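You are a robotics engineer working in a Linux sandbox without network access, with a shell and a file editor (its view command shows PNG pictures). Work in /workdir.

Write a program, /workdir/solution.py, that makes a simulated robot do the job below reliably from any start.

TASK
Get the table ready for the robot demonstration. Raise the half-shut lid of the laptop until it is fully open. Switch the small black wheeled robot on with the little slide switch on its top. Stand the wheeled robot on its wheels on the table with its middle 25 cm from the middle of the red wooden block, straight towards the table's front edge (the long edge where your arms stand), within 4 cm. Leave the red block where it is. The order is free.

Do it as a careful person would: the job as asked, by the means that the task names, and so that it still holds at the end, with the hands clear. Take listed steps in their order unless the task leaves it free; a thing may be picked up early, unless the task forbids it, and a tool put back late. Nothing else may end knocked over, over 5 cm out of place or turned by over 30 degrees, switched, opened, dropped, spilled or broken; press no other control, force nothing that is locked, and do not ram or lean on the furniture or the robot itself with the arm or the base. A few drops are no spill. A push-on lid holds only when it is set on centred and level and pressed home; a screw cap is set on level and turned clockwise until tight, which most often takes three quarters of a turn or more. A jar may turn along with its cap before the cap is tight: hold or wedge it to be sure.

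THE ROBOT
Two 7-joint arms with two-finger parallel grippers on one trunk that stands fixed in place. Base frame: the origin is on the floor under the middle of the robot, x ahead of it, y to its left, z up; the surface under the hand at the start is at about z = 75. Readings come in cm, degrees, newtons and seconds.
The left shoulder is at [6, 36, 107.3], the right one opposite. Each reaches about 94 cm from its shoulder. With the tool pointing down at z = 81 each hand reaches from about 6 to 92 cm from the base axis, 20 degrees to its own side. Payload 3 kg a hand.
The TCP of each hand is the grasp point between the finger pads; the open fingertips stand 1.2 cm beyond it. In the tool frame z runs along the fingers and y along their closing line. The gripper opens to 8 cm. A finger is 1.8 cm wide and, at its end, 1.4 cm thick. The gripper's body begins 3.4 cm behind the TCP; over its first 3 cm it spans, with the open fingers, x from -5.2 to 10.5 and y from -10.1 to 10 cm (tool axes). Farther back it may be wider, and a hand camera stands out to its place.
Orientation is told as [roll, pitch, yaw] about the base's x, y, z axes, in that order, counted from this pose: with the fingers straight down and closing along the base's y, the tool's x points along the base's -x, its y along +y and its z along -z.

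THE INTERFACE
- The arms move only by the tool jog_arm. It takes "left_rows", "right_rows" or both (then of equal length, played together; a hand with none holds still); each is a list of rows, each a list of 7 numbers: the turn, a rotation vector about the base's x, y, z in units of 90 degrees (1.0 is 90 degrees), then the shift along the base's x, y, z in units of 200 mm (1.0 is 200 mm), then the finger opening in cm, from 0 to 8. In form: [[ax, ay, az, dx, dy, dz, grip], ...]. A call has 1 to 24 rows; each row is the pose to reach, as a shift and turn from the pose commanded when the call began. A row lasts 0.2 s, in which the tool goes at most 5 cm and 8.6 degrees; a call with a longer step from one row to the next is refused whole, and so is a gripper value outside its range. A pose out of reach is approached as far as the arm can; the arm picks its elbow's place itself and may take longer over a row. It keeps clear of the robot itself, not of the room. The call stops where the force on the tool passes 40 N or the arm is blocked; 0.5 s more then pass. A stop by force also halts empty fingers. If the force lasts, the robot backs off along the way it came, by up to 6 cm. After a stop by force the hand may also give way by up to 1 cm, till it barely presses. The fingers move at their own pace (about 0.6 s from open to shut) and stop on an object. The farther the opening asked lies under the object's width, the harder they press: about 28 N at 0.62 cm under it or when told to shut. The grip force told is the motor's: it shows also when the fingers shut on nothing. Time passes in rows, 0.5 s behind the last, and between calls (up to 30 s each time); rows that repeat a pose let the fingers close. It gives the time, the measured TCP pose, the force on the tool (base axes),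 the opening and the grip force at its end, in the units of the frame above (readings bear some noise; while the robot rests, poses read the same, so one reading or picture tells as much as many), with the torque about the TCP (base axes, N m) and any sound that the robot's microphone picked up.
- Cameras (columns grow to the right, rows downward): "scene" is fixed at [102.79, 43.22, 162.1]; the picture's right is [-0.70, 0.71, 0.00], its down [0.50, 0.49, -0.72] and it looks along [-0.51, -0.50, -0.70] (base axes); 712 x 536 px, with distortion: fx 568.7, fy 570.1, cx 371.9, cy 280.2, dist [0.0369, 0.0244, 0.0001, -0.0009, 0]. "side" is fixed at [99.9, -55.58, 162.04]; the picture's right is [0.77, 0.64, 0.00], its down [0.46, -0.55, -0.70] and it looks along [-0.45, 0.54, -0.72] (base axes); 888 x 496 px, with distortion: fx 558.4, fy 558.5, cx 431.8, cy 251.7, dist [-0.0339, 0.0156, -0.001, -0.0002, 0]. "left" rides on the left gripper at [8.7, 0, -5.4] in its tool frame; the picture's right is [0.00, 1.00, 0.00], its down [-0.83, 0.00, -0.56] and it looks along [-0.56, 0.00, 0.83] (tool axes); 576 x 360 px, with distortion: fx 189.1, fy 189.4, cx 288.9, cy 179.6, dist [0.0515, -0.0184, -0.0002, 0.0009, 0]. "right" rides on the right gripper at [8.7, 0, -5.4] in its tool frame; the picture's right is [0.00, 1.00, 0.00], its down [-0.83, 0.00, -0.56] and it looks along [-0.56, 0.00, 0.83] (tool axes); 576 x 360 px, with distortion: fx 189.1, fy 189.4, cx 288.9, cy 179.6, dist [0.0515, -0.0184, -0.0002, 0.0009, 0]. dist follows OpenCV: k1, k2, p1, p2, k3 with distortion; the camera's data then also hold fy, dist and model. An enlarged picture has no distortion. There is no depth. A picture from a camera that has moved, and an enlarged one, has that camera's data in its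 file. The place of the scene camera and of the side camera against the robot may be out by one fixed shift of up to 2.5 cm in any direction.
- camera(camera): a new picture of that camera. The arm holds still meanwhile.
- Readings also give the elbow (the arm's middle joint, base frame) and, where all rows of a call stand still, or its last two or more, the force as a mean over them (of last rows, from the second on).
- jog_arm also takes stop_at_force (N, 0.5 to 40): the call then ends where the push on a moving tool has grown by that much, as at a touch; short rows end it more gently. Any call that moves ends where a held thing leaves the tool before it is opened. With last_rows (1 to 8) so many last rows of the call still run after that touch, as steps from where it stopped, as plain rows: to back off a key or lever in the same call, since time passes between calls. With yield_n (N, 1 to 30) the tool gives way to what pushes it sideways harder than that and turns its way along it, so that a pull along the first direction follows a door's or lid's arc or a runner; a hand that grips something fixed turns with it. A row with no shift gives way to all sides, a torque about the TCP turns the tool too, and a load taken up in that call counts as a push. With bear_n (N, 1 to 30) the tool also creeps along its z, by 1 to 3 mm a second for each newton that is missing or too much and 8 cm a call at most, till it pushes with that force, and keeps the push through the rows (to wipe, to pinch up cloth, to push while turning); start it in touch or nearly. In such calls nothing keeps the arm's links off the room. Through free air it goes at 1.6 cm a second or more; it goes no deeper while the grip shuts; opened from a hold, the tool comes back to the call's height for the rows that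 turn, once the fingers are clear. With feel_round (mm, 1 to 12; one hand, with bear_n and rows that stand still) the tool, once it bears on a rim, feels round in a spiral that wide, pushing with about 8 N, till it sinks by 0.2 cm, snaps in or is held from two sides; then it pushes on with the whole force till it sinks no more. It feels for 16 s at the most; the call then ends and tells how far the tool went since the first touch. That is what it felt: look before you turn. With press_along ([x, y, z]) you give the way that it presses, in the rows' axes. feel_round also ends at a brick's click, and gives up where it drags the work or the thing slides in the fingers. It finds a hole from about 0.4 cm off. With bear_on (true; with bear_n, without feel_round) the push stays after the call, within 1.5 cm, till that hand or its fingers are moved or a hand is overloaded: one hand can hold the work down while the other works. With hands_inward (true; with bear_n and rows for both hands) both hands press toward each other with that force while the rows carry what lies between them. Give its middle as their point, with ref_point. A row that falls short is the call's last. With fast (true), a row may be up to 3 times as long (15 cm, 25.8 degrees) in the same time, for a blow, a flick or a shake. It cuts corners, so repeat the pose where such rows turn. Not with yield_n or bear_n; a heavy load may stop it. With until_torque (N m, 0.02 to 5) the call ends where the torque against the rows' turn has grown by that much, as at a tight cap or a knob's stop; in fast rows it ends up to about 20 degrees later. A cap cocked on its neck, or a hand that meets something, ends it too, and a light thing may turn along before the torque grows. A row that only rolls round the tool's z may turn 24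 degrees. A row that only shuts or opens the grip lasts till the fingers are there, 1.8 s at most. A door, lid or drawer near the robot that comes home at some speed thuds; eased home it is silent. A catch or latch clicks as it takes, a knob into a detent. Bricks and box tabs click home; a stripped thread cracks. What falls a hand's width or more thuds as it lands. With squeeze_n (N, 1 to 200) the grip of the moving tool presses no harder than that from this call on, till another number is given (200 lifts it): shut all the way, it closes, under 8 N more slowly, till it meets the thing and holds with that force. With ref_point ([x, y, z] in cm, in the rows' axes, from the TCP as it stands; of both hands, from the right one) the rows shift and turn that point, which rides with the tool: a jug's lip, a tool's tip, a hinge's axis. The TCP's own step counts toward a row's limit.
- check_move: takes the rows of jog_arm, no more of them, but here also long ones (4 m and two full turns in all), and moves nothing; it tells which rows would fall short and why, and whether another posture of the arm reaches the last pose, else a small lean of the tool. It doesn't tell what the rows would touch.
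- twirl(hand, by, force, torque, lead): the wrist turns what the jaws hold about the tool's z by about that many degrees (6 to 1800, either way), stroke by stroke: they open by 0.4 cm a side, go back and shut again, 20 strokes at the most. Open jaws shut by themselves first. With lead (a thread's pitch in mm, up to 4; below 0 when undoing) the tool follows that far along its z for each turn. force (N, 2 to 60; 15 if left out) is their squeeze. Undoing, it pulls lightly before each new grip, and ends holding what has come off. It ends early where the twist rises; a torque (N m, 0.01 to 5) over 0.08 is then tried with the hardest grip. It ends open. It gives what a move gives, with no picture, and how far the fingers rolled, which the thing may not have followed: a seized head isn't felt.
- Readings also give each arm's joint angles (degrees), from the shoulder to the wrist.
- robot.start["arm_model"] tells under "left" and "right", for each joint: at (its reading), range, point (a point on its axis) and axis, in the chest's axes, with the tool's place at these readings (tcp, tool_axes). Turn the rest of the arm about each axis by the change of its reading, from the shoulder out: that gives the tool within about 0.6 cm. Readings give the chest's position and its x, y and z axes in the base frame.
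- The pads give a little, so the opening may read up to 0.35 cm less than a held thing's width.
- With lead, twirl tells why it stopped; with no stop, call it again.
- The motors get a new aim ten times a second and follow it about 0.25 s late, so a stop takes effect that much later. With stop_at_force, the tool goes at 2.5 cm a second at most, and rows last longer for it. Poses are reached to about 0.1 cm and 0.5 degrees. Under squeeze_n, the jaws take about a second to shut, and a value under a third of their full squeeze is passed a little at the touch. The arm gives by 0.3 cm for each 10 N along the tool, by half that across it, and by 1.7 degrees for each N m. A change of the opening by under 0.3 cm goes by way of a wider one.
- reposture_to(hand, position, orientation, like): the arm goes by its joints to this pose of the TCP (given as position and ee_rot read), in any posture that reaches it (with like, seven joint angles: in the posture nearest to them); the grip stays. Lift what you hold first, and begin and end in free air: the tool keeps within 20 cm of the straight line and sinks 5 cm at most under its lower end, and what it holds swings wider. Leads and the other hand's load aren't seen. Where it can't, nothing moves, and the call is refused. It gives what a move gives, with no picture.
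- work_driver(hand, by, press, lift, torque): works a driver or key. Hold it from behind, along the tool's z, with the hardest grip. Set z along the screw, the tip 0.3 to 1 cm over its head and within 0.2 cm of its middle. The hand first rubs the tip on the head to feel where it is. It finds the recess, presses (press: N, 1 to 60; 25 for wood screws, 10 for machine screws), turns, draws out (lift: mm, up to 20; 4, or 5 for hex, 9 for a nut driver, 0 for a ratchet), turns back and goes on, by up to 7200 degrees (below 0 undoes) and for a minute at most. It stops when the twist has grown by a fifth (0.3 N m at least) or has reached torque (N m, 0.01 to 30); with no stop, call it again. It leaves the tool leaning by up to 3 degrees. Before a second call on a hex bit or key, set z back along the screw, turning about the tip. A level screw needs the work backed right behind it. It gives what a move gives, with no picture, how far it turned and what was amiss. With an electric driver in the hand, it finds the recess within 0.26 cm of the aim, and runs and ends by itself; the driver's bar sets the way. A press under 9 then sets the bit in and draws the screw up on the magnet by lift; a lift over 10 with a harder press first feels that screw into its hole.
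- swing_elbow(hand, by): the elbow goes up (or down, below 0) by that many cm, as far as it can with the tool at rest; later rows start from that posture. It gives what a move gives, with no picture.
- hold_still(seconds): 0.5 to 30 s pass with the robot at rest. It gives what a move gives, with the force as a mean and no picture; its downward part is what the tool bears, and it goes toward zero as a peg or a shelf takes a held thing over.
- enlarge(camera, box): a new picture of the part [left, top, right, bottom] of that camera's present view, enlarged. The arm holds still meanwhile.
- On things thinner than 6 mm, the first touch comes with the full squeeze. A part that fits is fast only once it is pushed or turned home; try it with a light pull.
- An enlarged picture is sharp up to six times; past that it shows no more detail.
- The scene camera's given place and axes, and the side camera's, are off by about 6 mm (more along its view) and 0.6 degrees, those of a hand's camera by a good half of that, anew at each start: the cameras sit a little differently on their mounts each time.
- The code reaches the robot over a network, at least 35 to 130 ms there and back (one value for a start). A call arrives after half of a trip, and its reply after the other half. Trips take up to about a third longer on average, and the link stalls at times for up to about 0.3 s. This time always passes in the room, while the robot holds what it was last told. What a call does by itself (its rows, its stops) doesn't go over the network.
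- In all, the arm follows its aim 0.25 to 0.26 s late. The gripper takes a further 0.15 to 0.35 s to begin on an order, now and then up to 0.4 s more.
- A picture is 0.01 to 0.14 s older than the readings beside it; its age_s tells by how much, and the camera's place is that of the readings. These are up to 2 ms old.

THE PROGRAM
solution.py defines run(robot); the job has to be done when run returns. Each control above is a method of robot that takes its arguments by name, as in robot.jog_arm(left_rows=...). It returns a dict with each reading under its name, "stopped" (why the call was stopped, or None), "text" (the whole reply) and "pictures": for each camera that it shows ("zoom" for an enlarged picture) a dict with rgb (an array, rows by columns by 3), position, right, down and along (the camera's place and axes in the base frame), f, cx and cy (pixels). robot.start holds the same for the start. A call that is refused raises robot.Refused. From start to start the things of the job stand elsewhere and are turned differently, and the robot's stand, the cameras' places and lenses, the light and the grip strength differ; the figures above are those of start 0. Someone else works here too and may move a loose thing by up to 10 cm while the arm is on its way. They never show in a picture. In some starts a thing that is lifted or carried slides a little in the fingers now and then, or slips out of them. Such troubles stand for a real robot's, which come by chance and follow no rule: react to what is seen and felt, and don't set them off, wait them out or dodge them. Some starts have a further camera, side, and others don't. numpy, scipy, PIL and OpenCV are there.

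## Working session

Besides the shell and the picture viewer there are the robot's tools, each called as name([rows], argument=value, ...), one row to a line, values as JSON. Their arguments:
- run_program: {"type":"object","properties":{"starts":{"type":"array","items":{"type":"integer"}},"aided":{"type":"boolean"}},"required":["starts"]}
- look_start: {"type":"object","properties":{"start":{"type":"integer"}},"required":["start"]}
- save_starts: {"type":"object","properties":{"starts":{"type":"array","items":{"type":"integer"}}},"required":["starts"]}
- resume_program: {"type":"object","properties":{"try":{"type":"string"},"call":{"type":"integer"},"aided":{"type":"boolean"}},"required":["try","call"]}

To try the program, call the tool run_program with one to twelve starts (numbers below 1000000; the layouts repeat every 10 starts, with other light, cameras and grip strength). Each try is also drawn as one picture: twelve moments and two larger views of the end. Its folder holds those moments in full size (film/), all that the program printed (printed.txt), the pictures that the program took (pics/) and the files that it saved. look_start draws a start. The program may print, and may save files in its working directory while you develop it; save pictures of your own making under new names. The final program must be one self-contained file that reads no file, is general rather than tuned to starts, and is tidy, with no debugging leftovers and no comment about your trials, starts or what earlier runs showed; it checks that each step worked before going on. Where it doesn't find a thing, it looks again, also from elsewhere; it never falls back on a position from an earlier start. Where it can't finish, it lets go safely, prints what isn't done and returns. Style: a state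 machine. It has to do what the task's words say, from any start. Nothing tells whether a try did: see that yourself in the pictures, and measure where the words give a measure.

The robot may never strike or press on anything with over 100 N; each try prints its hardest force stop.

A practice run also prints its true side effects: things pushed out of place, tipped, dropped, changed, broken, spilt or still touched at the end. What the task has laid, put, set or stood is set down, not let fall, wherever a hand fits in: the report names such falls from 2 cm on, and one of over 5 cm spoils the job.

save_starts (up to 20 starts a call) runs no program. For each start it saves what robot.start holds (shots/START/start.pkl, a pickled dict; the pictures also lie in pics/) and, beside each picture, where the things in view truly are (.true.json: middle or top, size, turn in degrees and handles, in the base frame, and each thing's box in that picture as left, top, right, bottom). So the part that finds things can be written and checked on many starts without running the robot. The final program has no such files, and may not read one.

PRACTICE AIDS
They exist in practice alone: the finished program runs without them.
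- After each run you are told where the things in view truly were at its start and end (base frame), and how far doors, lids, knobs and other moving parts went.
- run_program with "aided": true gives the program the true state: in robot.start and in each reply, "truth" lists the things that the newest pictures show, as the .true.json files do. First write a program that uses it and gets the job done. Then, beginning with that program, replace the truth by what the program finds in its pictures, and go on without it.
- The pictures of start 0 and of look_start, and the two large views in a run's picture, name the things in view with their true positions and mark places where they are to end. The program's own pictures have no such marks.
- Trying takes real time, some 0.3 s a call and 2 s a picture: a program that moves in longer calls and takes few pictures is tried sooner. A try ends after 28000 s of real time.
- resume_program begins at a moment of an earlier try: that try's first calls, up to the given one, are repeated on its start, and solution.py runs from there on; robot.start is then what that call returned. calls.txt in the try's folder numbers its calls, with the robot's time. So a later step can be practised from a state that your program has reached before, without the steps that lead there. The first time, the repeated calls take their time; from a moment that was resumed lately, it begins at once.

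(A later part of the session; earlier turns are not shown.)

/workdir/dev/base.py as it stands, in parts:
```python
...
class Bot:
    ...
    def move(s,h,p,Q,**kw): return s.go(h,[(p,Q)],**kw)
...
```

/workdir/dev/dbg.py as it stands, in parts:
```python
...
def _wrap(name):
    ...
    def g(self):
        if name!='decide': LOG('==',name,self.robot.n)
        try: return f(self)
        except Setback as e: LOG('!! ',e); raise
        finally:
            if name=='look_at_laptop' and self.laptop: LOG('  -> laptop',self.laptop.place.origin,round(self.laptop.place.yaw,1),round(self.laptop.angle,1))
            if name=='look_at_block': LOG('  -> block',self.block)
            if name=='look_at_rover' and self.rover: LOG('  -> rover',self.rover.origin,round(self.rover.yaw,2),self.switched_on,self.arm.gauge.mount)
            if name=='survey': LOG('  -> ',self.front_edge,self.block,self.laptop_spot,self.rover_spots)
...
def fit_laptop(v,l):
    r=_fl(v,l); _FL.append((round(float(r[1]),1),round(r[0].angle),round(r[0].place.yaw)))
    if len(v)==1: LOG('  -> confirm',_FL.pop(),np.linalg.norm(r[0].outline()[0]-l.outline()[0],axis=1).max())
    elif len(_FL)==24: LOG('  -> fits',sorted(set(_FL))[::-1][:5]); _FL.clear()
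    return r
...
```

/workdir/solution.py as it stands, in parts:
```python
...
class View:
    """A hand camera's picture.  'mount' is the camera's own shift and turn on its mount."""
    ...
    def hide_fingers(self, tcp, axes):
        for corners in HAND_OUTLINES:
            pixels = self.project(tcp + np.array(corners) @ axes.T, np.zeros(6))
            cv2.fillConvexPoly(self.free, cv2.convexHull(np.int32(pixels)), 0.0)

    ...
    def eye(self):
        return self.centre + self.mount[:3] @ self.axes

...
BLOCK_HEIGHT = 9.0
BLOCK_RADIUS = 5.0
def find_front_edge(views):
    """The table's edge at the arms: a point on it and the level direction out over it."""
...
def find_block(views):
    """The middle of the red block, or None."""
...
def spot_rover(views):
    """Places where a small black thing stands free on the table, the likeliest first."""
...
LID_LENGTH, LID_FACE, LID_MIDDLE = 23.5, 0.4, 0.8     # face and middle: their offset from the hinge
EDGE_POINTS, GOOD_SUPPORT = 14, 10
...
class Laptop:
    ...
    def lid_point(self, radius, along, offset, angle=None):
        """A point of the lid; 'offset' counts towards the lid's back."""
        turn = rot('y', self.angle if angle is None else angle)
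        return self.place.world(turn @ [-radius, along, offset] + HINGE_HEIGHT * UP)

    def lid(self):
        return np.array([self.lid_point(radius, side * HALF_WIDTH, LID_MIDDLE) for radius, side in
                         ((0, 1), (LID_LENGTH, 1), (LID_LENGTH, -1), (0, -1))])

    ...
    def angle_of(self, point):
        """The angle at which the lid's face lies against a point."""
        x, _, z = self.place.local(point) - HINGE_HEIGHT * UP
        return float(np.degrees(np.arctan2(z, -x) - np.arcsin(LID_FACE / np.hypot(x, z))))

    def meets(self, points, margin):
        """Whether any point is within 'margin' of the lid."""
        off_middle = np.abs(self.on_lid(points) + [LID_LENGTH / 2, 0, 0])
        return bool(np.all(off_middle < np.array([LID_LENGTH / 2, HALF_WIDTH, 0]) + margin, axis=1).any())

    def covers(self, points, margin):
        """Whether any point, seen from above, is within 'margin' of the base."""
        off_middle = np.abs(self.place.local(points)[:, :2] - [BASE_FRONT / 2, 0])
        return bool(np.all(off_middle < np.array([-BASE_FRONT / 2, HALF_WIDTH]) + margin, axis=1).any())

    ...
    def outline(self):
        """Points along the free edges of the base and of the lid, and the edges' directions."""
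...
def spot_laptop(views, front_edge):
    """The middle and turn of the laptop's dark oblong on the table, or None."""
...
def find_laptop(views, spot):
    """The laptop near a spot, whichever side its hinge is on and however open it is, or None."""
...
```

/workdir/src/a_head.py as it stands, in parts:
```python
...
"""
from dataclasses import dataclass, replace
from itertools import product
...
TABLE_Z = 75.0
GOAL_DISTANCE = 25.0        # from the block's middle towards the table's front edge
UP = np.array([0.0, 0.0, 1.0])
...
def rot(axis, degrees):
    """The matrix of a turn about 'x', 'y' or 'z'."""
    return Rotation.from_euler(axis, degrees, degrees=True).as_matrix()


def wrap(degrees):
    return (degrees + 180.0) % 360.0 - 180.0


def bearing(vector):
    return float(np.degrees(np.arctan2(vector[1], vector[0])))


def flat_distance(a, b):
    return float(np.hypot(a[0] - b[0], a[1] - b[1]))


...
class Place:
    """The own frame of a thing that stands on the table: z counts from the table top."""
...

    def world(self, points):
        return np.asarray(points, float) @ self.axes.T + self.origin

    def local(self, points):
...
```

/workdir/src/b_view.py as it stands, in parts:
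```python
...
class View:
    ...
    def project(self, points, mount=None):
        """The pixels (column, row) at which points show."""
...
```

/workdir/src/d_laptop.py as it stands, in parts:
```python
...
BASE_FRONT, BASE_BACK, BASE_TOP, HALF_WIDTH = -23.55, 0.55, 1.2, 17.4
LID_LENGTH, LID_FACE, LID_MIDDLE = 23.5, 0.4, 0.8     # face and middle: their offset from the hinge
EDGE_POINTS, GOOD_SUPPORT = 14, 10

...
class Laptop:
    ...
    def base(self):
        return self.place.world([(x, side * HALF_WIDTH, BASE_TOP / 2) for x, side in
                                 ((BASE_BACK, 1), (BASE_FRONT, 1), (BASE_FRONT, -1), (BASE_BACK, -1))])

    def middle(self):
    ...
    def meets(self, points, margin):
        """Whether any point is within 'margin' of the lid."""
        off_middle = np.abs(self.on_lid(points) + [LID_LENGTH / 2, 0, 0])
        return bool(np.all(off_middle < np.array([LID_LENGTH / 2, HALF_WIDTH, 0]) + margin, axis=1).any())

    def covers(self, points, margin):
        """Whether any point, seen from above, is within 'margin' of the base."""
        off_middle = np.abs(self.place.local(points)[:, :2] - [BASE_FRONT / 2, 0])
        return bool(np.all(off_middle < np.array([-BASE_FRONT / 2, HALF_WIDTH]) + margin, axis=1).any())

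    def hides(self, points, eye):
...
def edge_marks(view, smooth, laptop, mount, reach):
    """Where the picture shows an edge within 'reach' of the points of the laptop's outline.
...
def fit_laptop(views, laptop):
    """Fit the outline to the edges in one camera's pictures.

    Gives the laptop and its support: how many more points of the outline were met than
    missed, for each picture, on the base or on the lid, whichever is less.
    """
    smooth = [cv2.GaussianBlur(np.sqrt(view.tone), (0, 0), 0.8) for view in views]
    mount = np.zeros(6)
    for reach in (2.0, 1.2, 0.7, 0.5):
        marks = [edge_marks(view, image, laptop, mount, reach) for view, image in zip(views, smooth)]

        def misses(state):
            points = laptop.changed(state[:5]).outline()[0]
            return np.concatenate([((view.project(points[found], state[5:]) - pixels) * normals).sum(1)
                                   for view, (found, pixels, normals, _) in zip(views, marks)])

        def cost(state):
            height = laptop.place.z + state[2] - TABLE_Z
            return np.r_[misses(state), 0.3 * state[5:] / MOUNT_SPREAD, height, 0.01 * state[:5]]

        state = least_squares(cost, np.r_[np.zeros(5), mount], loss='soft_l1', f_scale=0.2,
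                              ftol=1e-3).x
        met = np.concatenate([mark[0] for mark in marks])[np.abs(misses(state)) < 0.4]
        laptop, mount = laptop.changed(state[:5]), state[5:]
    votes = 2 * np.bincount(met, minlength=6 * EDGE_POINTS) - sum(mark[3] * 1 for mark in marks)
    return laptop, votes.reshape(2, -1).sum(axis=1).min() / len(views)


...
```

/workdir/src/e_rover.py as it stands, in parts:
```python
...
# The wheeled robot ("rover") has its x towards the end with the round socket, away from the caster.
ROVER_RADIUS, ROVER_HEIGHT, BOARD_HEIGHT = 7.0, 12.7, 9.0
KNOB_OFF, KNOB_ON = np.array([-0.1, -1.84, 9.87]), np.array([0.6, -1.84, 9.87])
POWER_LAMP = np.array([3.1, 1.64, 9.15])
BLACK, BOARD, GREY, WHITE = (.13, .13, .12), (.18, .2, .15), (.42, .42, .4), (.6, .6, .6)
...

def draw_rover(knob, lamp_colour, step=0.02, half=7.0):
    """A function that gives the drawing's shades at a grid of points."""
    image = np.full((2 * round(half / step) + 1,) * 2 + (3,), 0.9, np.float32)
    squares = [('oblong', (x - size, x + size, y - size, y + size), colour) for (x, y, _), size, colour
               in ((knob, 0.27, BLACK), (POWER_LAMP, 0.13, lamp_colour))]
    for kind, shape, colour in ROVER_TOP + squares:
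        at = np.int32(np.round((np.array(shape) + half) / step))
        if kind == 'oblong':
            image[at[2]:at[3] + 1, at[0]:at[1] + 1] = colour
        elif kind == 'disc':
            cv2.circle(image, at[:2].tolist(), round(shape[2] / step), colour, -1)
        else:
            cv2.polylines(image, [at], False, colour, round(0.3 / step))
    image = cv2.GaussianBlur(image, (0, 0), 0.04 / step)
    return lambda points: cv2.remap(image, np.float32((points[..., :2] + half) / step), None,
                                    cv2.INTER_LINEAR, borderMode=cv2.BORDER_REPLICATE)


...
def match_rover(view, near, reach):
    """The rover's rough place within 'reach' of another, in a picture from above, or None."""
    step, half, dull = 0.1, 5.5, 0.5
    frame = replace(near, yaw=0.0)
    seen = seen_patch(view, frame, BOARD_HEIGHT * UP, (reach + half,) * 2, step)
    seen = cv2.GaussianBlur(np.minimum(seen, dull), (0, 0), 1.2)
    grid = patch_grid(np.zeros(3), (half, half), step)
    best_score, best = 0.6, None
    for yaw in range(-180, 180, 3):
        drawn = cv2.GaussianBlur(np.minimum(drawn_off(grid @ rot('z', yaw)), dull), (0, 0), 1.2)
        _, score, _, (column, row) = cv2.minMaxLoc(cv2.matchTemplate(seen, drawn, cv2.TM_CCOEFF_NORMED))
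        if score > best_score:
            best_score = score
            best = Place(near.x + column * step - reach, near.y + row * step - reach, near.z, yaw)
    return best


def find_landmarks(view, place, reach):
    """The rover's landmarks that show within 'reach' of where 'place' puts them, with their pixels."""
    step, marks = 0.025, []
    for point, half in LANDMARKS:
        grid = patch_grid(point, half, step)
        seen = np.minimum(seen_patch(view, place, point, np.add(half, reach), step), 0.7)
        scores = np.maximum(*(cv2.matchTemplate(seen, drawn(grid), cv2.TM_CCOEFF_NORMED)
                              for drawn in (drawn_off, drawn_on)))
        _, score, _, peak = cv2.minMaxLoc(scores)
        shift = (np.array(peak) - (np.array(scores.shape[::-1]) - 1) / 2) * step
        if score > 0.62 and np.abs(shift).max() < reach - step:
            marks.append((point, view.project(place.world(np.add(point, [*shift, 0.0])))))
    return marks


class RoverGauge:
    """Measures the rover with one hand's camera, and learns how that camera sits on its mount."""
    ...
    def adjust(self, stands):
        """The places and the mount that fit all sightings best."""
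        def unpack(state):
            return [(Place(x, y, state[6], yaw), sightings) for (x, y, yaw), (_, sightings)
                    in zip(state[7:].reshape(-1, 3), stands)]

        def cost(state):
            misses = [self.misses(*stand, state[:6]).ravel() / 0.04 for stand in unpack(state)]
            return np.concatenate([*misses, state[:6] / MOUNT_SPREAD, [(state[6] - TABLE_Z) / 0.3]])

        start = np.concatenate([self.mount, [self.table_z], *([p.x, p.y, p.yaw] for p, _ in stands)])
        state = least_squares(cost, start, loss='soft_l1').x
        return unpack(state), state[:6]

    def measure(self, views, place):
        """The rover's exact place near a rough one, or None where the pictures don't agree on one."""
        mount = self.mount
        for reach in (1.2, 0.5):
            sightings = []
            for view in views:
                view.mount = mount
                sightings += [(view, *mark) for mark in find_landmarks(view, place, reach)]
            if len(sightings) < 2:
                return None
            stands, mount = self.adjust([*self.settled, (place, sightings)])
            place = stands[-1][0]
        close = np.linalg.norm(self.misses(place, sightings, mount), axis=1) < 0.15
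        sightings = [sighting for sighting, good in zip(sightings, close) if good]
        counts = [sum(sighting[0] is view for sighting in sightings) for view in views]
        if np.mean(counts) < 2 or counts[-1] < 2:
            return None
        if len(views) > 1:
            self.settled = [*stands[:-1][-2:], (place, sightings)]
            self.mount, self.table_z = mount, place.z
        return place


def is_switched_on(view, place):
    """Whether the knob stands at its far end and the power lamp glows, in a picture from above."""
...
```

```bash
cd /workdir && cp -r src src_v016 && cat > src/f_arm.py <<'EOF'

# ------------------------------------------------------------------------ arms

FINGERS_DOWN = np.diag([-1.0, 1.0, -1.0])       # the tool's axes at roll, pitch and yaw 0
HALF_TURN = rot('z', 180)
TIP, FINGER_HALF_WIDTH = 1.2, 0.9
CAMERA_AT = np.array([8.7, 0.0, -5.4])
CAMERA_TILT = 34.17
CAMERA_AXES = np.array([[0, 1, 0], [-1, 0, 0], [0, 0, 1]]) @ rot('y', CAMERA_TILT)
HAND_POINTS = np.array([(0.0, 0.0, TIP),
                        *product((-5.2, 0, 5, 10.5), range(-10, 11, 4), (-3.4, -7, -11))])
CRUISE_Z = TABLE_Z + 33.0       # above all that stands on the table
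EASY_REACH = 57.0               # from the shoulder: neither cramped nor stretched
STAND_OFF = 8.0
MAX_ROWS = 24


class Setback(Exception):
    """A step did not go as planned; the hand withdraws and the job takes stock."""


@dataclass(frozen=True)
class Pose:
    """The place of a hand's TCP and its tool axes (as columns)."""
    position: np.ndarray
    axes: np.ndarray

    def back(self, distance):
        return self.shifted(-distance * self.axes[:, 2])

    def shifted(self, shift):
        return Pose(self.position + shift, self.axes)

    def raised_to(self, height):
        return self.shifted(max(0.0, height - self.position[2]) * UP)

    def world(self, points):
        return self.position + np.asarray(points) @ self.axes.T


def pose_with(tool_point, at, axes):
    """The pose that puts a point of the tool at a given place."""
    return Pose(at - axes @ tool_point, axes)


def looking_at(target, distance, heading, tilt, beyond=0.0):
    """The pose whose camera sees 'target' along a line that leans by 'tilt' towards 'heading'.

    The camera aims 'beyond' degrees farther, which keeps a large thing clear of the fingers.
    """
    sight = rot('z', heading) @ rot('y', -tilt) @ -UP
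    axes = rot('z', heading) @ rot('y', CAMERA_TILT - tilt - beyond) @ FINGERS_DOWN
    return pose_with(CAMERA_AT, target - distance * sight, axes)


class Arm:
    """One arm with its hand and camera: readings, paths and moves."""

    def __init__(self, robot, name):
        self.robot, self.name = robot, name
        self.side = 1 if name == 'left' else -1
        self.shoulder = np.array([6.0, 36.0 * self.side, 107.3])
        self.rest = Pose(np.array([42.0, 48.0 * self.side, 121.0]), FINGERS_DOWN)
        self.reply = robot.start
        self.grip = 8.0
        self.gauge = RoverGauge()

    # readings

    def reading(self, key):
        return self.reply[f'{self.name}_{key}']

    @property
    def pose(self):
        turn = Rotation.from_euler('xyz', self.reading('ee_rot'), degrees=True)
        return Pose(np.array(self.reading('position'), float), turn.as_matrix() @ FINGERS_DOWN)

    @property
    def gap(self):
        return self.reading('finger_gap')

    def upward_force(self, seconds):
        """The mean upward force on the hand while it holds still."""
        self.reply = self.robot.hold_still(seconds=seconds)
        return self.reply.get(f'{self.name}_mean force', self.reading('contact_force'))[2]

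    def picture(self, target=None, half=None):
        """The whole view, or one enlarged to 'half' cm on each side of 'target'."""
        self.reply = self.robot.hold_still(seconds=0.5)
        pose = self.pose
        if half is None:
            picture = self.robot.camera(camera=self.name)['pictures'][self.name]
        else:
            lens = self.robot.start['pictures'][self.name]
            seen = CAMERA_AXES @ ((target - pose.position) @ pose.axes - CAMERA_AT)
            middle = lens['f'] * seen[:2] / seen[2] + [lens['cx'], lens['cy']]
            size = lens['f'] * half / seen[2] * np.array([1.6, 1.0])
            last_pixel = np.array(lens['rgb'].shape[1::-1]) - 1
            box = np.clip([middle - size, middle + size], 0, last_pixel).astype(int).ravel()
            picture = self.robot.enlarge(camera=self.name, box=box.tolist())['pictures']['zoom']
        view = View(picture, self.gauge.mount)
        view.hide_fingers(pose.position, pose.axes)
        return view

    # paths

    def bearing_to(self, point):
        return bearing(point - self.shoulder)

    def strain(self, points):
        """How far the worst of the points lies from the arm's easy reach."""
        return max(abs(flat_distance(self.shoulder, point) - EASY_REACH) for point in points)

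    def lean_and_heading(self, pose):
        """A pose's turn as a lean of the fingers and a heading within the wrist's range."""
        lean = Rotation.align_vectors([pose.axes[:, 2]], [-UP])[0]
        heading = bearing((lean.inv().as_matrix() @ pose.axes @ FINGERS_DOWN)[:, 0])
        middle = self.bearing_to(pose.position) - 45.0 * self.side
        return np.r_[lean.as_rotvec(degrees=True), middle + wrap(heading - middle)]

    def between(self, poses, step, turn):
        """A path from here through the poses, in steps of at most 'step' cm and 'turn' degrees."""
        path, start = [], self.pose
        for end in poses:
            first, last = self.lean_and_heading(start), self.lean_and_heading(end)
            angle = np.linalg.norm(last[:3] - first[:3]) + abs(last[3] - first[3])
            run = end.position - start.position
            count = int(max(1, np.ceil(np.linalg.norm(run) / step), np.ceil(angle / turn)))
            for share in np.arange(1, count + 1) / count:
                now = first + share * (last - first)
                lean = Rotation.from_rotvec(now[:3], degrees=True).as_matrix()
                axes = lean @ rot('z', now[3]) @ FINGERS_DOWN
                path.append(Pose(start.position + share * run, axes))
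            start = end
        return path

    def rows(self, path, turning=True):
        start, rows = self.pose, []
        for pose in path:
            turn = Rotation.from_matrix(pose.axes @ start.axes.T).as_rotvec(degrees=True) * turning
            rows.append(np.r_[turn / 90, (pose.position - start.position) / 20, self.grip].tolist())
        return {f'{self.name}_rows': rows}

    def flight(self, pose):
        """The corners of a way to 'pose' that passes over all that stands on the table."""
        height = max(CRUISE_Z, min(self.pose.position[2], pose.position[2]))
        return [self.pose.raised_to(height), pose.raised_to(height), pose]

    def can_follow(self, poses):
        try:
            reply = self.robot.check_move(**self.rows(self.between(poses, 60.0, 60.0)))
        except self.robot.Refused:
            return False
        return 'every row is in reach' in reply['text']

    def reaches(self, poses):
        """Whether the hand can fly to the first pose and go on through the others."""
        return self.can_follow([*self.flight(poses[0]), *poses[1:]])

    # moves

    def follow(self, poses, step=4.0, turning=True, **guards):
        """Go through the poses at 'step' cm a row; False where a touch or a limit ends the move."""
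        path = self.between(poses, step, 7.5)
        for first in range(0, len(path), MAX_ROWS):
            part = path[first:first + MAX_ROWS]
            self.reply = self.robot.jog_arm(**self.rows(part, turning), **guards)
            short_by = np.linalg.norm(self.pose.position - part[-1].position)
            if self.reply['stopped'] or short_by > 1.5:
                return False
        return True

    def slide(self, position, step, **guards):
        """Go straight to a place and leave the hand's turn as it is."""
        return self.follow([Pose(position, self.pose.axes)], step, turning=False, **guards)

    def fly(self, pose):
        """Go to a pose with the fingers open, over all that stands on the table."""
        if (np.linalg.norm(pose.position - self.pose.position) < 0.5 and self.grip == 8.0
                and np.allclose(pose.axes, self.pose.axes, atol=0.02)):
            return
        self.grip = 8.0
        if not self.follow(self.flight(pose)):
            raise Setback(f'the {self.name} hand was held up on its way')

    def set_grip(self, grip, rows=4, **options):
        self.grip = grip
        self.reply = self.robot.jog_arm(**self.rows([self.pose] * rows), **options)

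    def withdraw(self):
        """Back away along the fingers, slowly at first, and climb to the cruising height."""
        start = self.pose
        self.slide(start.back(2.0).position, 0.4)
        self.slide(start.back(STAND_OFF).position, 2.0)
        self.climb()

    def climb(self):
        """Rise straight up or, where the arm has no room for that, towards its easy reach."""
        top = self.pose.raised_to(CRUISE_Z)
        outward = (top.position - self.shoulder) * [1, 1, 0]
        to_ease = outward * (EASY_REACH / np.linalg.norm(outward) - 1)
        for share in (0.0, 0.25, 0.5, 0.75):
            end = top.shifted(share * to_ease)
            if self.can_follow([end]) and self.slide(end.position, 4.0):
                return

EOF
cat > src/g_job.py <<'EOF'

# ------------------------------------------------------------------------ how things are handled

LID_STOP = 130.0            # where the lid meets its stop
LID_OPEN = 126.0            # from this angle on it counts as fully open
PUSH_RADIUS, ENTRY_RADIUS, ENTRY_GAP = 21.7, 26.5, 1.8

GRASP_TIPS = np.array([0.6, 0.3, 8.0])          # fingertips beside the boards, clear of the wires
GRASP_AXES = rot('y', -18) @ HALF_TURN @ FINGERS_DOWN
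GRASP_OPEN, GRASP_SHUT, GRASP_WIDTHS = 6.9, 4.95, (5.3, 6.3)
CARRY_HEIGHT, CARRY_STRETCH, ROVER_WEIGHT = 1.0, 3.0, 4.4
GOAL_TOLERANCE = 2.0

# The rover rolls away from a plain push, so the switch is pinched: one finger's corner stands
# behind the knob while the other bears against the socket at the board's end.
PINCH_AXES = rot('z', 8) @ rot('y', 5) @ rot('x', 20) @ rot('z', 90) @ FINGERS_DOWN
PINCH_CORNER = np.array([-0.68, -1.8, 9.68])
PINCH_OPEN, PINCH_SHUT, PINCH_RELEASE = 6.1, 4.1, 5.7
PINCH_NUDGES = np.array([(0, 0, 0), (0, 0.1, -0.1), (-0.15, -0.1, 0.1), (-0.1, 0, -0.2)])

# Ways to look at a thing, the best first: the camera's distance, its heading (counted outwards
# from the arm's own) and its tilt.
LAPTOP_LOOKS = [(52, -8, 33), (52, 35, 33), (52, -35, 38), (55, 15, 45), (50, 10, 20)]
BLOCK_LOOKS = [(36, 0, 10), (36, -60, 10), (38, 0, 30), (42, 0, 45)]
ROVER_TOP_LOOKS = [(28, -100, 5), (28, -40, 8), (30, 0, 20), (32, 0, 34)]
ROVER_SIDE_LOOKS = [(22, -130, 32), (22, -55, 30), (22, 10, 32), (25, 50, 32)]
ROVER_CROSS_LOOKS = [(22, 70, 5), (22, 20, 8), (22, -170, 5), (24, 0, 20)]
SURVEY_PLACES = [(52, 25, 121), (60, 45, 122), (40, 16, 124), (68, 22, 120), (45, 60, 121)]


def lid_push(laptop, along, pitch, camera_up):
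    """The shut fingers' way in under the lid's edge, and their pose for each angle of the lid.

    They bear on the lid 'along' cm from its middle and point down by 'pitch'.
    """
    axes = laptop.place.axes @ rot('y', pitch - 90) @ FINGERS_DOWN
    edge = np.array([-FINGER_HALF_WIDTH, 0.0, TIP])
    if camera_up:
        axes, edge = axes @ HALF_TURN, HALF_TURN @ edge

    def at(angle, radius=PUSH_RADIUS, gap=0.0):
        return pose_with(edge, laptop.lid_point(radius, along, LID_FACE - gap, angle), axes)

    entry = at(laptop.angle, ENTRY_RADIUS, ENTRY_GAP)
    way_in = [entry.back(STAND_OFF), entry, at(laptop.angle, gap=ENTRY_GAP)]
    angles = np.arange(LID_STOP + 3, laptop.angle - 3, -2.5)[::-1]
    return way_in, {angle: at(angle) for angle in angles}


def grasp_pose(rover, flipped):
    axes = rover.axes @ GRASP_AXES @ (HALF_TURN if flipped else np.eye(3))
    return pose_with(np.array([0.0, 0.0, TIP]), rover.world(GRASP_TIPS), axes)


def pinch_pose(rover, flipped, nudge):
    corner = np.array([-FINGER_HALF_WIDTH, PINCH_OPEN / 2, TIP])
    pose = pose_with(corner, rover.world(PINCH_CORNER + nudge), rover.axes @ PINCH_AXES)
    return Pose(pose.position, pose.axes @ HALF_TURN) if flipped else pose


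@dataclass
class Load:
    """The rover in an arm's fingers."""
    arm: Arm
    floor: float            # the hand's height with the rover on the table
    empty_force: float      # the upward force that the empty hand reads
    gap: float = 0.0        # the fingers' opening as they took hold
    way: tuple = ()         # the hand's poses along the rest of the carry

    def hangs(self):
        """Whether the fingers bear the rover's weight."""
        return self.empty_force - self.arm.upward_force(0.6) > 0.4 * ROVER_WEIGHT

    def is_firm(self):
        return self.hangs() and abs(self.arm.gap - self.gap) < 0.25

    def let_go(self):
        """Lower the rover until the table bears it, then open the fingers."""
        arm, touches = self.arm, 0
        for _ in range(12):
            height = arm.pose.position[2] - self.floor
            landed = touches > (0 if height < 0.25 else 2)
            if landed or height < -0.4 or not self.hangs():
                break
            lower = arm.pose.position - max(0.15, height - 0.15) * UP
            touches += not arm.slide(lower, 0.06, stop_at_force=3.0)
        arm.set_grip(GRASP_OPEN, rows=5)


# ------------------------------------------------------------------------ the state machine

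class Job:
    """Each state is a method that gives the next state.

    'decide' picks the next step from what has been seen.  Whatever a hand has touched is
    looked at again before the job goes on, and a setback leads through 'recover' to 'decide'.
    """

    MOST_TRIES = {'survey': len(SURVEY_PLACES), 'look_at_laptop': 10, 'raise_lid': 5,
                  'look_at_block': 14, 'look_at_rover': 36, 'pick_up': 14, 'switch_on': 8,
                  'inspect': 4}

    def __init__(self, robot):
        self.robot = robot
        self.arms = [Arm(robot, 'left'), Arm(robot, 'right')]
        self.arm = None                 # the arm at work; the other one rests
        self.load = None                # set while the rover is in the fingers
        self.tries = Counter()
        self.front_edge = None
        self.block = None
        self.laptop_spot, self.laptop = None, None      # a rough place, and the measured thing
        self.rover_spots, self.rover = [], None
        self.switched_on = False
        self.fresh = set()              # the things seen since they last may have moved
        self.lid_waits = False          # no hand gets at the lid before the rover is away
        self.hands_swapped = False      # the hand with the easier reach did not get at the rover
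        self.inspected = False

    def run(self):
        state = self.survey
        while state is not None:
            name = state.__name__
            self.tries[name] += 1
            try:
                state = state()
            except (Setback, self.robot.Refused) as setback:
                print(f'{name}: {setback}')
                state = {'recover': self.finish, 'finish': None}.get(name, self.recover)

    def may(self, state):
        return self.tries[state.__name__] < self.MOST_TRIES[state.__name__]

    # what is known

    def goal(self):
        """Where the rover's middle belongs, kept far enough from the edge for it to stand."""
        point, outward = self.front_edge
        goal = self.block + GOAL_DISTANCE * outward
        return goal - outward * max(0.0, (goal - point) @ outward + ROVER_RADIUS - 0.5)

    def lid_is_open(self):
        return self.laptop is not None and self.laptop.angle >= LID_OPEN

    def is_at_goal(self, rover):
        return (rover is not None and self.block is not None
                and flat_distance(rover.origin, self.goal()) <= GOAL_TOLERANCE)

    def likely_rover(self):
        return self.rover or next(iter(self.rover_spots), None)

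    def is_clear(self, poses, but=None):
        """Whether the hand keeps off the things on the table, save the one it is to touch."""
        points = np.concatenate([pose.world(HAND_POINTS) for pose in poses])
        columns, rover = [], self.likely_rover()
        if self.block is not None:
            columns.append((self.block, BLOCK_RADIUS, BLOCK_HEIGHT))
        if rover is not None and but != 'rover':
            columns += [(rover.origin, ROVER_RADIUS, BOARD_HEIGHT + 1.5),
                        (rover.origin, WIRES_RADIUS, ROVER_HEIGHT)]
        for middle, radius, height in columns:
            beside = np.linalg.norm(points[:, :2] - middle[:2], axis=1) > radius + 1.5
            if not np.all(beside | (points[:, 2] > TABLE_Z + height + 1.0)):
                return False
        return but == 'laptop' or self.laptop is None or not self.laptop.meets(points, 2.5)

    def route(self, start, goal):
        """The rover's shortest way past the block and the laptop, by one corner at most."""
        point, outward = self.front_edge
        room = min(ROVER_RADIUS + BLOCK_RADIUS + 2.0, flat_distance(start, self.block))

        def is_free(corners):
            points = np.concatenate([np.linspace(a, b, 25) for a, b in zip(corners, corners[1:])])
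            points = points[np.linalg.norm(points - start, axis=1) > 3.0]
            return (np.all(np.linalg.norm(points[:, :2] - self.block[:2], axis=1) >= room)
                    and np.all((points - point) @ outward < 1.0 - ROVER_RADIUS)
                    and not (self.laptop and self.laptop.covers(points, ROVER_RADIUS)))

        middle = (start + goal) / 2
        ways = [[start, goal]] + [[start, middle + [x, y, 0], goal]
                                  for x, y in product(range(-32, 33, 4), repeat=2)]
        ways.sort(key=lambda corners: np.linalg.norm(np.diff(corners, axis=0), axis=1).sum())
        return next(filter(is_free, ways), None)

    # the choice of hands

    def arms_by_ease(self, *points):
        return sorted(self.arms, key=lambda arm: arm.strain(points))

    def use(self, arm):
        """Make 'arm' the one at work, with the other out of its way."""
        if arm is not self.arm:
            for other in self.arms:
                if other is not arm:
                    other.fly(other.rest)
            self.arm = arm
        return arm

    def use_carrier(self):
        """Work with the arm that more easily reaches both the rover and its goal."""
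        points = [self.goal()] if self.block is not None else []
        if self.likely_rover() is not None:
            points.append(self.likely_rover().origin)
        return self.use(self.arms_by_ease(*points)[self.hands_swapped])

    def out_of_reach(self, what):
        """The setback after which the other hand has its turn with the rover."""
        self.hands_swapped = not self.hands_swapped
        self.fresh.discard('rover')
        return Setback(f'the {self.arm.name} hand cannot {what}')

    # shared moves

    def looks(self, target, ways, wanted=1, half=None, beyond=0.0):
        """Pictures by the arm at work, in the first of the ways that are clear and in reach."""
        arm, views = self.arm, []
        for distance, outwards, tilt in ways:
            heading = arm.bearing_to(target) + arm.side * outwards
            pose = looking_at(target, distance, heading, tilt, beyond)
            if len(views) < wanted and self.is_clear([pose]) and arm.reaches([pose]):
                arm.fly(pose)
                views.append(arm.picture(target, half))
        return views

    def measure_rover(self, view, rough):
        """The rover's exact place, from a view from above and as many more as it takes."""
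        gauge, top = self.arm.gauge, rough.world(BOARD_HEIGHT * UP)
        if gauge.settled:
            rover = gauge.measure([view], rough)
            if self.is_at_goal(rover) and is_switched_on(view, rover):
                return rover
        views = [view, *self.looks(top, ROVER_SIDE_LOOKS, wanted=2, half=6.5),
                 *self.looks(top, ROVER_CROSS_LOOKS, half=6.5)]
        return gauge.measure(views, rough) if len(views) > 2 else None

    def come_up_to(self, pose, grip):
        """Go to the stand-off of a pose at the rover, with a last look at it on the way."""
        arm, top = self.arm, self.rover.world(BOARD_HEIGHT * UP)
        self.inspected = False
        self.fresh.discard('rover')
        outwards = arm.side * (arm.lean_and_heading(pose)[3] - arm.bearing_to(top))
        views = self.looks(top, [(21, outwards, tilt) for tilt in (14, 24, 4, 34)], half=6.0)
        if not views:
            raise self.out_of_reach('get a close look at the wheeled robot')
        rover = arm.gauge.measure(views, self.rover)
        if rover is None or flat_distance(rover.origin, self.rover.origin) > 0.3:
            raise Setback('the wheeled robot is not where it was seen')
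        arm.grip = grip
        if not arm.follow([pose.back(STAND_OFF)], 2.0):
            raise Setback('the hand was held up above the wheeled robot')

    def close_in(self, pose):
        """From the stand-off down to 'pose', ever slower; False where the fingers touch."""
        arm = self.arm
        return (arm.follow([pose.back(4.5)], 1.0)
                and arm.follow([pose.back(3.0)], 0.4, stop_at_force=3.0)
                and arm.slide(pose.back(1.0).position, 0.25, stop_at_force=3.0)
                and arm.slide(pose.position, 0.12, stop_at_force=3.0))

    def plan_lid_push(self):
        """The first way to push the lid that is clear and in reach, with its arm at work."""
        for arm, along, pitch, camera_up in product(self.arms_by_ease(self.laptop.middle()),
                                                    (-11, 0, 11, -6, 6, -14, 14), (42, 52, 30),
                                                    (True, False)):
            way_in, arc = lid_push(self.laptop, along, pitch, camera_up)
            poses = way_in + list(arc.values())[::-6][::-1]
            if self.is_clear(poses, but='laptop') and self.use(arm).reaches(poses):
                return way_in, arc
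        self.lid_waits = True
        raise Setback('there is no clear way to the lid')

    def plan_carry(self):
        """A grasp that is clear and in reach all the way, and the hand's poses at the corners."""
        rover = self.rover
        corners = self.route(rover.origin, np.r_[self.goal()[:2], rover.z])
        if corners is None:
            self.fresh -= {'block', 'rover'}
            raise Setback('there is no free way for the wheeled robot')
        for turn, flipped in product((0, 45, -45, 90, -90), (False, True)):
            grasp = grasp_pose(rover, flipped)
            stops = [grasp_pose(Place(*at, rover.yaw + turn), flipped) for at in corners[1:]]
            away = stops[-1].back(STAND_OFF)
            poses = [grasp.back(STAND_OFF), grasp, *stops, away, away.raised_to(CRUISE_Z)]
            if self.is_clear(poses, but='rover') and self.arm.reaches(poses):
                return grasp, stops
        raise self.out_of_reach('carry the wheeled robot to its place')

    def plan_pinch(self):
        """A pose at the switch that is clear and in reach, aimed a little differently each time."""
        nudge = PINCH_NUDGES[(self.tries['switch_on'] - 1) % len(PINCH_NUDGES)]
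        for flipped in (True, False):
            pinch = pinch_pose(self.rover, flipped, nudge)
            poses = [pinch.back(STAND_OFF), pinch]
            if self.is_clear(poses, but='rover') and self.arm.reaches(poses):
                return pinch
        raise self.out_of_reach('get at the switch')

    # states

    def next_look(self, thing, rough_place, look):
        """The state that brings a thing up to date, or None where none is needed or left."""
        if thing in self.fresh or not self.may(look):
            return None
        if rough_place is not None:
            return look
        return self.survey if self.may(self.survey) else None

    def decide(self):
        """Choose the next step from what is known."""
        look = self.next_look('laptop', self.laptop_spot, self.look_at_laptop)
        if look:
            return look
        lid_due = 'laptop' in self.fresh and not self.lid_is_open() and self.may(self.raise_lid)
        if lid_due and not self.lid_waits:
            return self.raise_lid
        look = (self.next_look('block', self.block, self.look_at_block)
                or self.next_look('rover', self.likely_rover(), self.look_at_rover))
        if look:
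            return look
        if 'rover' in self.fresh:
            if 'block' in self.fresh and not self.is_at_goal(self.rover) and self.may(self.pick_up):
                return self.pick_up
            if not self.switched_on and self.may(self.switch_on):
                return self.switch_on
        if lid_due:
            return self.raise_lid
        return self.inspect if not self.inspected and self.may(self.inspect) else self.finish

    def survey(self):
        """Look over the table with both hands, from another place each time."""
        x, y, z = SURVEY_PLACES[self.tries['survey'] - 1]
        for arm in sorted(self.arms, key=lambda arm: arm.side * arm.pose.position[1]):
            self.arm = arm
            arm.fly(Pose(np.array([x, arm.side * y, z], float), FINGERS_DOWN))
        self.arm, views = None, []
        for arm in self.arms:
            views.append(arm.picture())
            arm.fly(Pose(arm.pose.position, rot('y', 30) @ FINGERS_DOWN))
            views.append(arm.picture())
        self.front_edge = self.front_edge or find_front_edge(views)
        if self.front_edge is None:
            raise Setback('the front edge of the table was not found')
        if self.block is None:
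            self.block = find_block(views)
        if self.laptop_spot is None:
            self.laptop_spot = spot_laptop(views, self.front_edge)
        if self.rover is None:
            self.rover_spots = spot_rover(views)
        return self.decide

    def look_at_laptop(self):
        """Measure the laptop's place and the angle of its lid in two pictures."""
        spot, last = self.laptop_spot, self.laptop
        self.use(self.arms_by_ease(spot.origin)[0])
        was_missed = last is None and self.tries['look_at_laptop'] > 1
        ways = LAPTOP_LOOKS[::-1] if was_missed else LAPTOP_LOOKS
        middle = spot.origin if last is None else last.outline()[0].mean(axis=0)
        views = self.looks(np.r_[middle[:2], TABLE_Z + 7], ways, wanted=2, half=29, beyond=16)
        self.laptop = find_laptop(views, spot) if views else None
        if self.laptop is None:
            self.laptop_spot = None
            raise Setback('the laptop is not where it was expected')
        self.laptop_spot = self.laptop.place.moved_to(self.laptop.middle())
        self.fresh.add('laptop')
        return self.decide

    def raise_lid(self):
        """Slip the shut fingers under the lid's edge and push it round to its stop."""
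        way_in, arc = self.plan_lid_push()
        arm, laptop = self.arm, self.laptop
        self.inspected = False
        self.fresh.discard('laptop')
        arm.fly(way_in[0])
        seen, support = fit_laptop([arm.picture()], laptop)
        moved = np.linalg.norm(seen.outline()[0] - laptop.outline()[0], axis=1).max()
        if support < GOOD_SUPPORT / 2 or moved > 2.0:
            raise Setback('the laptop is not where it was seen')
        arm.set_grip(0.0, squeeze_n=200)
        if not (arm.follow(way_in[1:2], 0.5, stop_at_force=4.0)
                and arm.follow(way_in[2:], 0.4, stop_at_force=3.0)):
            raise Setback('the fingers met something on their way under the lid')
        reached = LID_STOP - 12
        swing = [pose for angle, pose in arc.items() if angle < reached]
        if not arm.follow(swing, 1.0, turning=False, stop_at_force=9.0):
            raise Setback('the lid does not give way')
        for _ in range(3):          # ease it home until its stop is felt
            rest = [pose for angle, pose in arc.items() if angle > reached]
            ended = arm.follow(rest, 0.2, turning=False, stop_at_force=2.5)
            reached = laptop.angle_of(arm.pose.world([0, 0, TIP]))
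            if ended or reached > LID_STOP - 3:
                break
        self.laptop = replace(laptop, angle=reached)
        arm.withdraw()
        return self.decide

    def look_at_block(self):
        self.use_carrier()
        views = self.looks(self.block, BLOCK_LOOKS)
        if not views:
            raise self.out_of_reach('get a look at the red block')
        self.block = find_block(views)
        if self.block is None:
            raise Setback('the red block is not where it was expected')
        self.fresh.add('block')
        return self.decide

    def look_at_rover(self):
        """Find the rover from above, measure it and read its switch."""
        arm, spot = self.use_carrier(), self.likely_rover()
        others = [] if self.rover else self.rover_spots[1:]
        for _ in range(3):          # until the camera is over it
            views = self.looks(spot.world(BOARD_HEIGHT * UP), ROVER_TOP_LOOKS)
            if not views:
                raise self.out_of_reach('get a look at the wheeled robot')
            aim, spot = spot, next((found for found in spot_rover(views)
                                    if flat_distance(found.origin, spot.origin) < 20), None)
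            self.rover, self.rover_spots = None, ([spot] if spot else []) + others
            if spot is None:
                raise Setback('the wheeled robot is not where it was expected')
            if flat_distance(spot.origin, aim.origin) < 4:
                break
        view = arm.picture(spot.world(BOARD_HEIGHT * UP), 9.0)
        rough = match_rover(view, spot, 3.0)
        self.rover = rough and self.measure_rover(view, rough)
        if self.rover is None:
            if self.tries['look_at_rover'] % 3 == 0:
                self.rover_spots = others
            raise Setback('the wheeled robot could not be made out')
        self.rover_spots = []
        self.switched_on = is_switched_on(view, self.rover)
        self.fresh.add('rover')
        return self.decide

    def pick_up(self):
        """Grasp the rover by the sides of its boards and lift it just off the table."""
        arm = self.use_carrier()
        grasp, stops = self.plan_carry()
        self.come_up_to(grasp, GRASP_OPEN)
        empty_force = arm.upward_force(1.0)
        if not self.close_in(grasp):
            raise Setback('the fingers met something on their way round the wheeled robot')
        self.load = load = Load(arm, arm.pose.position[2], empty_force)
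        arm.set_grip(GRASP_SHUT, rows=6, squeeze_n=200)
        if not GRASP_WIDTHS[0] < arm.gap < GRASP_WIDTHS[1]:
            raise Setback(f'the fingers shut to {arm.gap} cm, not on the boards')
        load.gap = arm.gap
        arm.slide(arm.pose.position + CARRY_HEIGHT * UP, 0.2)
        lifted = [Pose(np.r_[stop.position[:2], load.floor + CARRY_HEIGHT], stop.axes)
                  for stop in stops]
        load.way = tuple(arm.between(lifted, CARRY_STRETCH, 20.0))
        return self.carry

    def carry(self):
        """One stretch of the way, after making sure that the rover is still held."""
        arm, load = self.arm, self.load
        if not load.is_firm():
            raise Setback('the wheeled robot has slipped in the fingers')
        if not load.way:
            return self.set_down
        turning = not np.allclose(load.way[-1].axes, arm.pose.axes, atol=0.04)
        if not arm.follow(load.way[:1], 0.5, turning, stop_at_force=6.0):
            raise Setback('the carry was held up')
        load.way = load.way[1:]
        return self.carry

    def set_down(self):
        """Stand the rover on the table where the hand is, and take the hand away."""
        load, self.load = self.load, None
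        self.rover = self.rover.moved_to(self.arm.pose.position)
        load.let_go()
        self.arm.withdraw()
        return self.decide

    def switch_on(self):
        """Pinch the knob over to its far end."""
        arm = self.use_carrier()
        pinch = self.plan_pinch()
        self.come_up_to(pinch, PINCH_OPEN)
        self.close_in(pinch)
        if np.linalg.norm(arm.pose.position - pinch.position) > 0.4:
            raise Setback('the fingers met something on their way to the switch')
        arm.set_grip(PINCH_SHUT, rows=8, squeeze_n=5)
        arm.set_grip(PINCH_RELEASE)
        arm.withdraw()
        return self.decide

    def inspect(self):
        """Look at everything once more, as others may have moved things meanwhile."""
        self.fresh.clear()
        self.inspected = True
        return self.decide

    def recover(self):
        """Put down what is held, and get the working hand up and out of where it is."""
        if self.load is not None:
            return self.set_down
        if self.arm is not None:
            height = self.arm.pose.position[2]
            if height < CRUISE_Z - 12:
                self.arm.withdraw()
            elif height < CRUISE_Z - 1:
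                self.arm.climb()
        return self.decide

    def finish(self):
        """Tell what is not done, and park both hands."""
        placed = (self.is_at_goal(self.rover)
                  and flat_distance(self.goal(), self.block) > GOAL_DISTANCE - GOAL_TOLERANCE)
        undone = [text for text, thing, done in (
            ('the lid is not seen to be fully open', 'laptop', self.lid_is_open()),
            ('the wheeled robot is not seen to be switched on', 'rover', self.switched_on),
            ('the wheeled robot is not seen to stand at its place', 'rover', placed))
            if not (done and thing in self.fresh)]
        for arm in sorted(self.arms, key=lambda arm: arm is not self.arm):
            try:
                arm.fly(arm.rest)
            except Setback as setback:
                undone.append(str(setback))
        print('Not done: ' + '; '.join(undone) + '.' if undone else 'The table is ready.')


def run(robot):
    Job(robot).run()
EOF
python - <<'E'
import re
p='src/a_head.py'; s=open(p).read()
s=s.replace("from dataclasses import","from collections import Counter\nfrom dataclasses import")
s=s.replace("""    def world(self, points):
        return np.asarray(points, float) @ self.axes.T + self.origin
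""","""    def moved_to(self, point):
        return replace(self, x=point[0], y=point[1])

    def world(self, points):
        return np.asarray(points, float) @ self.axes.T + self.origin
""")
open(p,'w').write(s)
p='src/e_rover.py'; s=open(p).read()
s=s.replace("ROVER_RADIUS, ROVER_HEIGHT, BOARD_HEIGHT = 7.0, 12.7, 9.0","ROVER_RADIUS, WIRES_RADIUS, BOARD_HEIGHT, ROVER_HEIGHT = 7.0, 3.0, 9.0, 12.7")
open(p,'w').write(s)
p='dev/dbg.py'; s=open(p).read()
s=s.replace("except Setback as e:","except (Setback,self.robot.Refused) as e:")
open(p,'w').write(s)
E
cat dev/build.sh; dev/build.sh; python -m pyflakes solution.py 2>&1 | head; awk 'length>100{print FILENAME": "FNR": "length}' src/*.py; wc -l solution.py; cat dev/res.py
```

```text
#!/bin/sh
cd /workdir && cat src/[a-g]_*.py $@ > solution.py && python -c "import solution"
python3.13: No module named pyflakes
src/d_laptop.py: 27: 103
src/d_laptop.py: 50: 106
src/d_laptop.py: 55: 104
src/d_laptop.py: 127: 101
src/d_laptop.py: 131: 103
src/e_rover.py: 37: 103
src/e_rover.py: 71: 104
src/e_rover.py: 79: 103
src/e_rover.py: 118: 101
src/e_rover.py: 123: 102
1242 solution.py
import sys,glob,re
for d in sorted(glob.glob(f'/workdir/runs/{sys.argv[1]}_*')):
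    try: t=open(d+'/trace.txt').read()
    except: continue
    print(d.split('/')[-1],'|',' '.join(re.findall(r'-> corner (\[.*?\])',t)),'| tips',' '.join(re.findall(r'-> tips (\[.*?\])',t)),'|',re.findall(r'-> fits \[\((\S+), ',t),re.findall(r'-> confirm \((\S+),.*\) (\d\.\d)',t),'lid',re.findall(r'-> laptop .* (\S+)\n',t),'stops',t.count('STOP'),re.findall(r'!! +(.*)',t))
```

```bash
cd /workdir && python - <<'E'
def sub(p,a,b):
    s=open(p).read(); assert s.count(a)==1,(a,s.count(a)); open(p,'w').write(s.replace(a,b))
d='src/d_laptop.py'; e='src/e_rover.py'
sub(d,"LID_LENGTH, LID_FACE, LID_MIDDLE = 23.5, 0.4, 0.8     # face and middle: their offset from the hinge\n",
 "LID_LENGTH = 23.5\nLID_FACE, LID_MIDDLE = 0.4, 0.8         # offsets from the hinge, towards the lid's back\n")
sub(d,"""        return self.place.world([(x, side * HALF_WIDTH, BASE_TOP / 2) for x, side in
                                 ((BASE_BACK, 1), (BASE_FRONT, 1), (BASE_FRONT, -1), (BASE_BACK, -1))])
""","""        corners = (BASE_BACK, 1), (BASE_FRONT, 1), (BASE_FRONT, -1), (BASE_BACK, -1)
        return self.place.world([(x, side * HALF_WIDTH, BASE_TOP / 2) for x, side in corners])
""")
sub(d,"""        return bool(np.all(off_middle < np.array([LID_LENGTH / 2, HALF_WIDTH, 0]) + margin, axis=1).any())
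""","""        return bool(np.all(off_middle - margin < [LID_LENGTH / 2, HALF_WIDTH, 0], axis=1).any())
""")
sub(d,"""        return bool(np.all(off_middle < np.array([-BASE_FRONT / 2, HALF_WIDTH]) + margin, axis=1).any())
""","""        return bool(np.all(off_middle - margin < [-BASE_FRONT / 2, HALF_WIDTH], axis=1).any())
""")
sub(d,"""        marks = [edge_marks(view, image, laptop, mount, reach) for view, image in zip(views, smooth)]
""","""        marks = [edge_marks(*picture, laptop, mount, reach) for picture in zip(views, smooth)]
""")
sub(d,"""            return np.concatenate([((view.project(points[found], state[5:]) - pixels) * normals).sum(1)
                                   for view, (found, pixels, normals, _) in zip(views, marks)])
""","""            return np.concatenate([
                ((view.project(points[found], state[5:]) - pixels) * normals).sum(axis=1)
                for view, (found, pixels, normals, _) in zip(views, marks)])
""")
sub(e,"""    squares = [('oblong', (x - size, x + size, y - size, y + size), colour) for (x, y, _), size, colour
               in ((knob, 0.27, BLACK), (POWER_LAMP, 0.13, lamp_colour))]
""","""    squares = [('oblong', (x - size, x + size, y - size, y + size), colour)
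               for (x, y, _), size, colour in ((knob, 0.27, BLACK), (POWER_LAMP, 0.13, lamp))]
""")
sub(e,"def draw_rover(knob, lamp_colour, step","def draw_rover(knob, lamp, step")
sub(e,'''"""A function that gives the drawing's shades at a grid of points."""''','''"""A function that gives the shades of the rover's top at a grid of points.

    'knob' is where the switch's knob stands and 'lamp' the shade of the power lamp.
    """''')
sub(e,"""        _, score, _, (column, row) = cv2.minMaxLoc(cv2.matchTemplate(seen, drawn, cv2.TM_CCOEFF_NORMED))
""","""        scores = cv2.matchTemplate(seen, drawn, cv2.TM_CCOEFF_NORMED)
        _, score, _, (column, row) = cv2.minMaxLoc(scores)
""")
sub(e,'''"""The rover's landmarks that show within 'reach' of where 'place' puts them, with their pixels."""''','''"""The landmarks that show within 'reach' of where 'place' puts them, with their pixels."""''')
sub(e,"""        start = np.concatenate([self.mount, [self.table_z], *([p.x, p.y, p.yaw] for p, _ in stands)])
""","""        places = [[place.x, place.y, place.yaw] for place, _ in stands]
        start = np.concatenate([self.mount, [self.table_z], *places])
""")
sub(e,'''"""The rover's exact place near a rough one, or None where the pictures don't agree on one."""''','''"""The rover's exact place near a rough one, or None where the pictures don't agree."""''')
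E
awk 'length>100{print FILENAME": "FNR": "length}' src/*.py; dev/build.sh dev/dbg.py && echo built
```

```text
built
```

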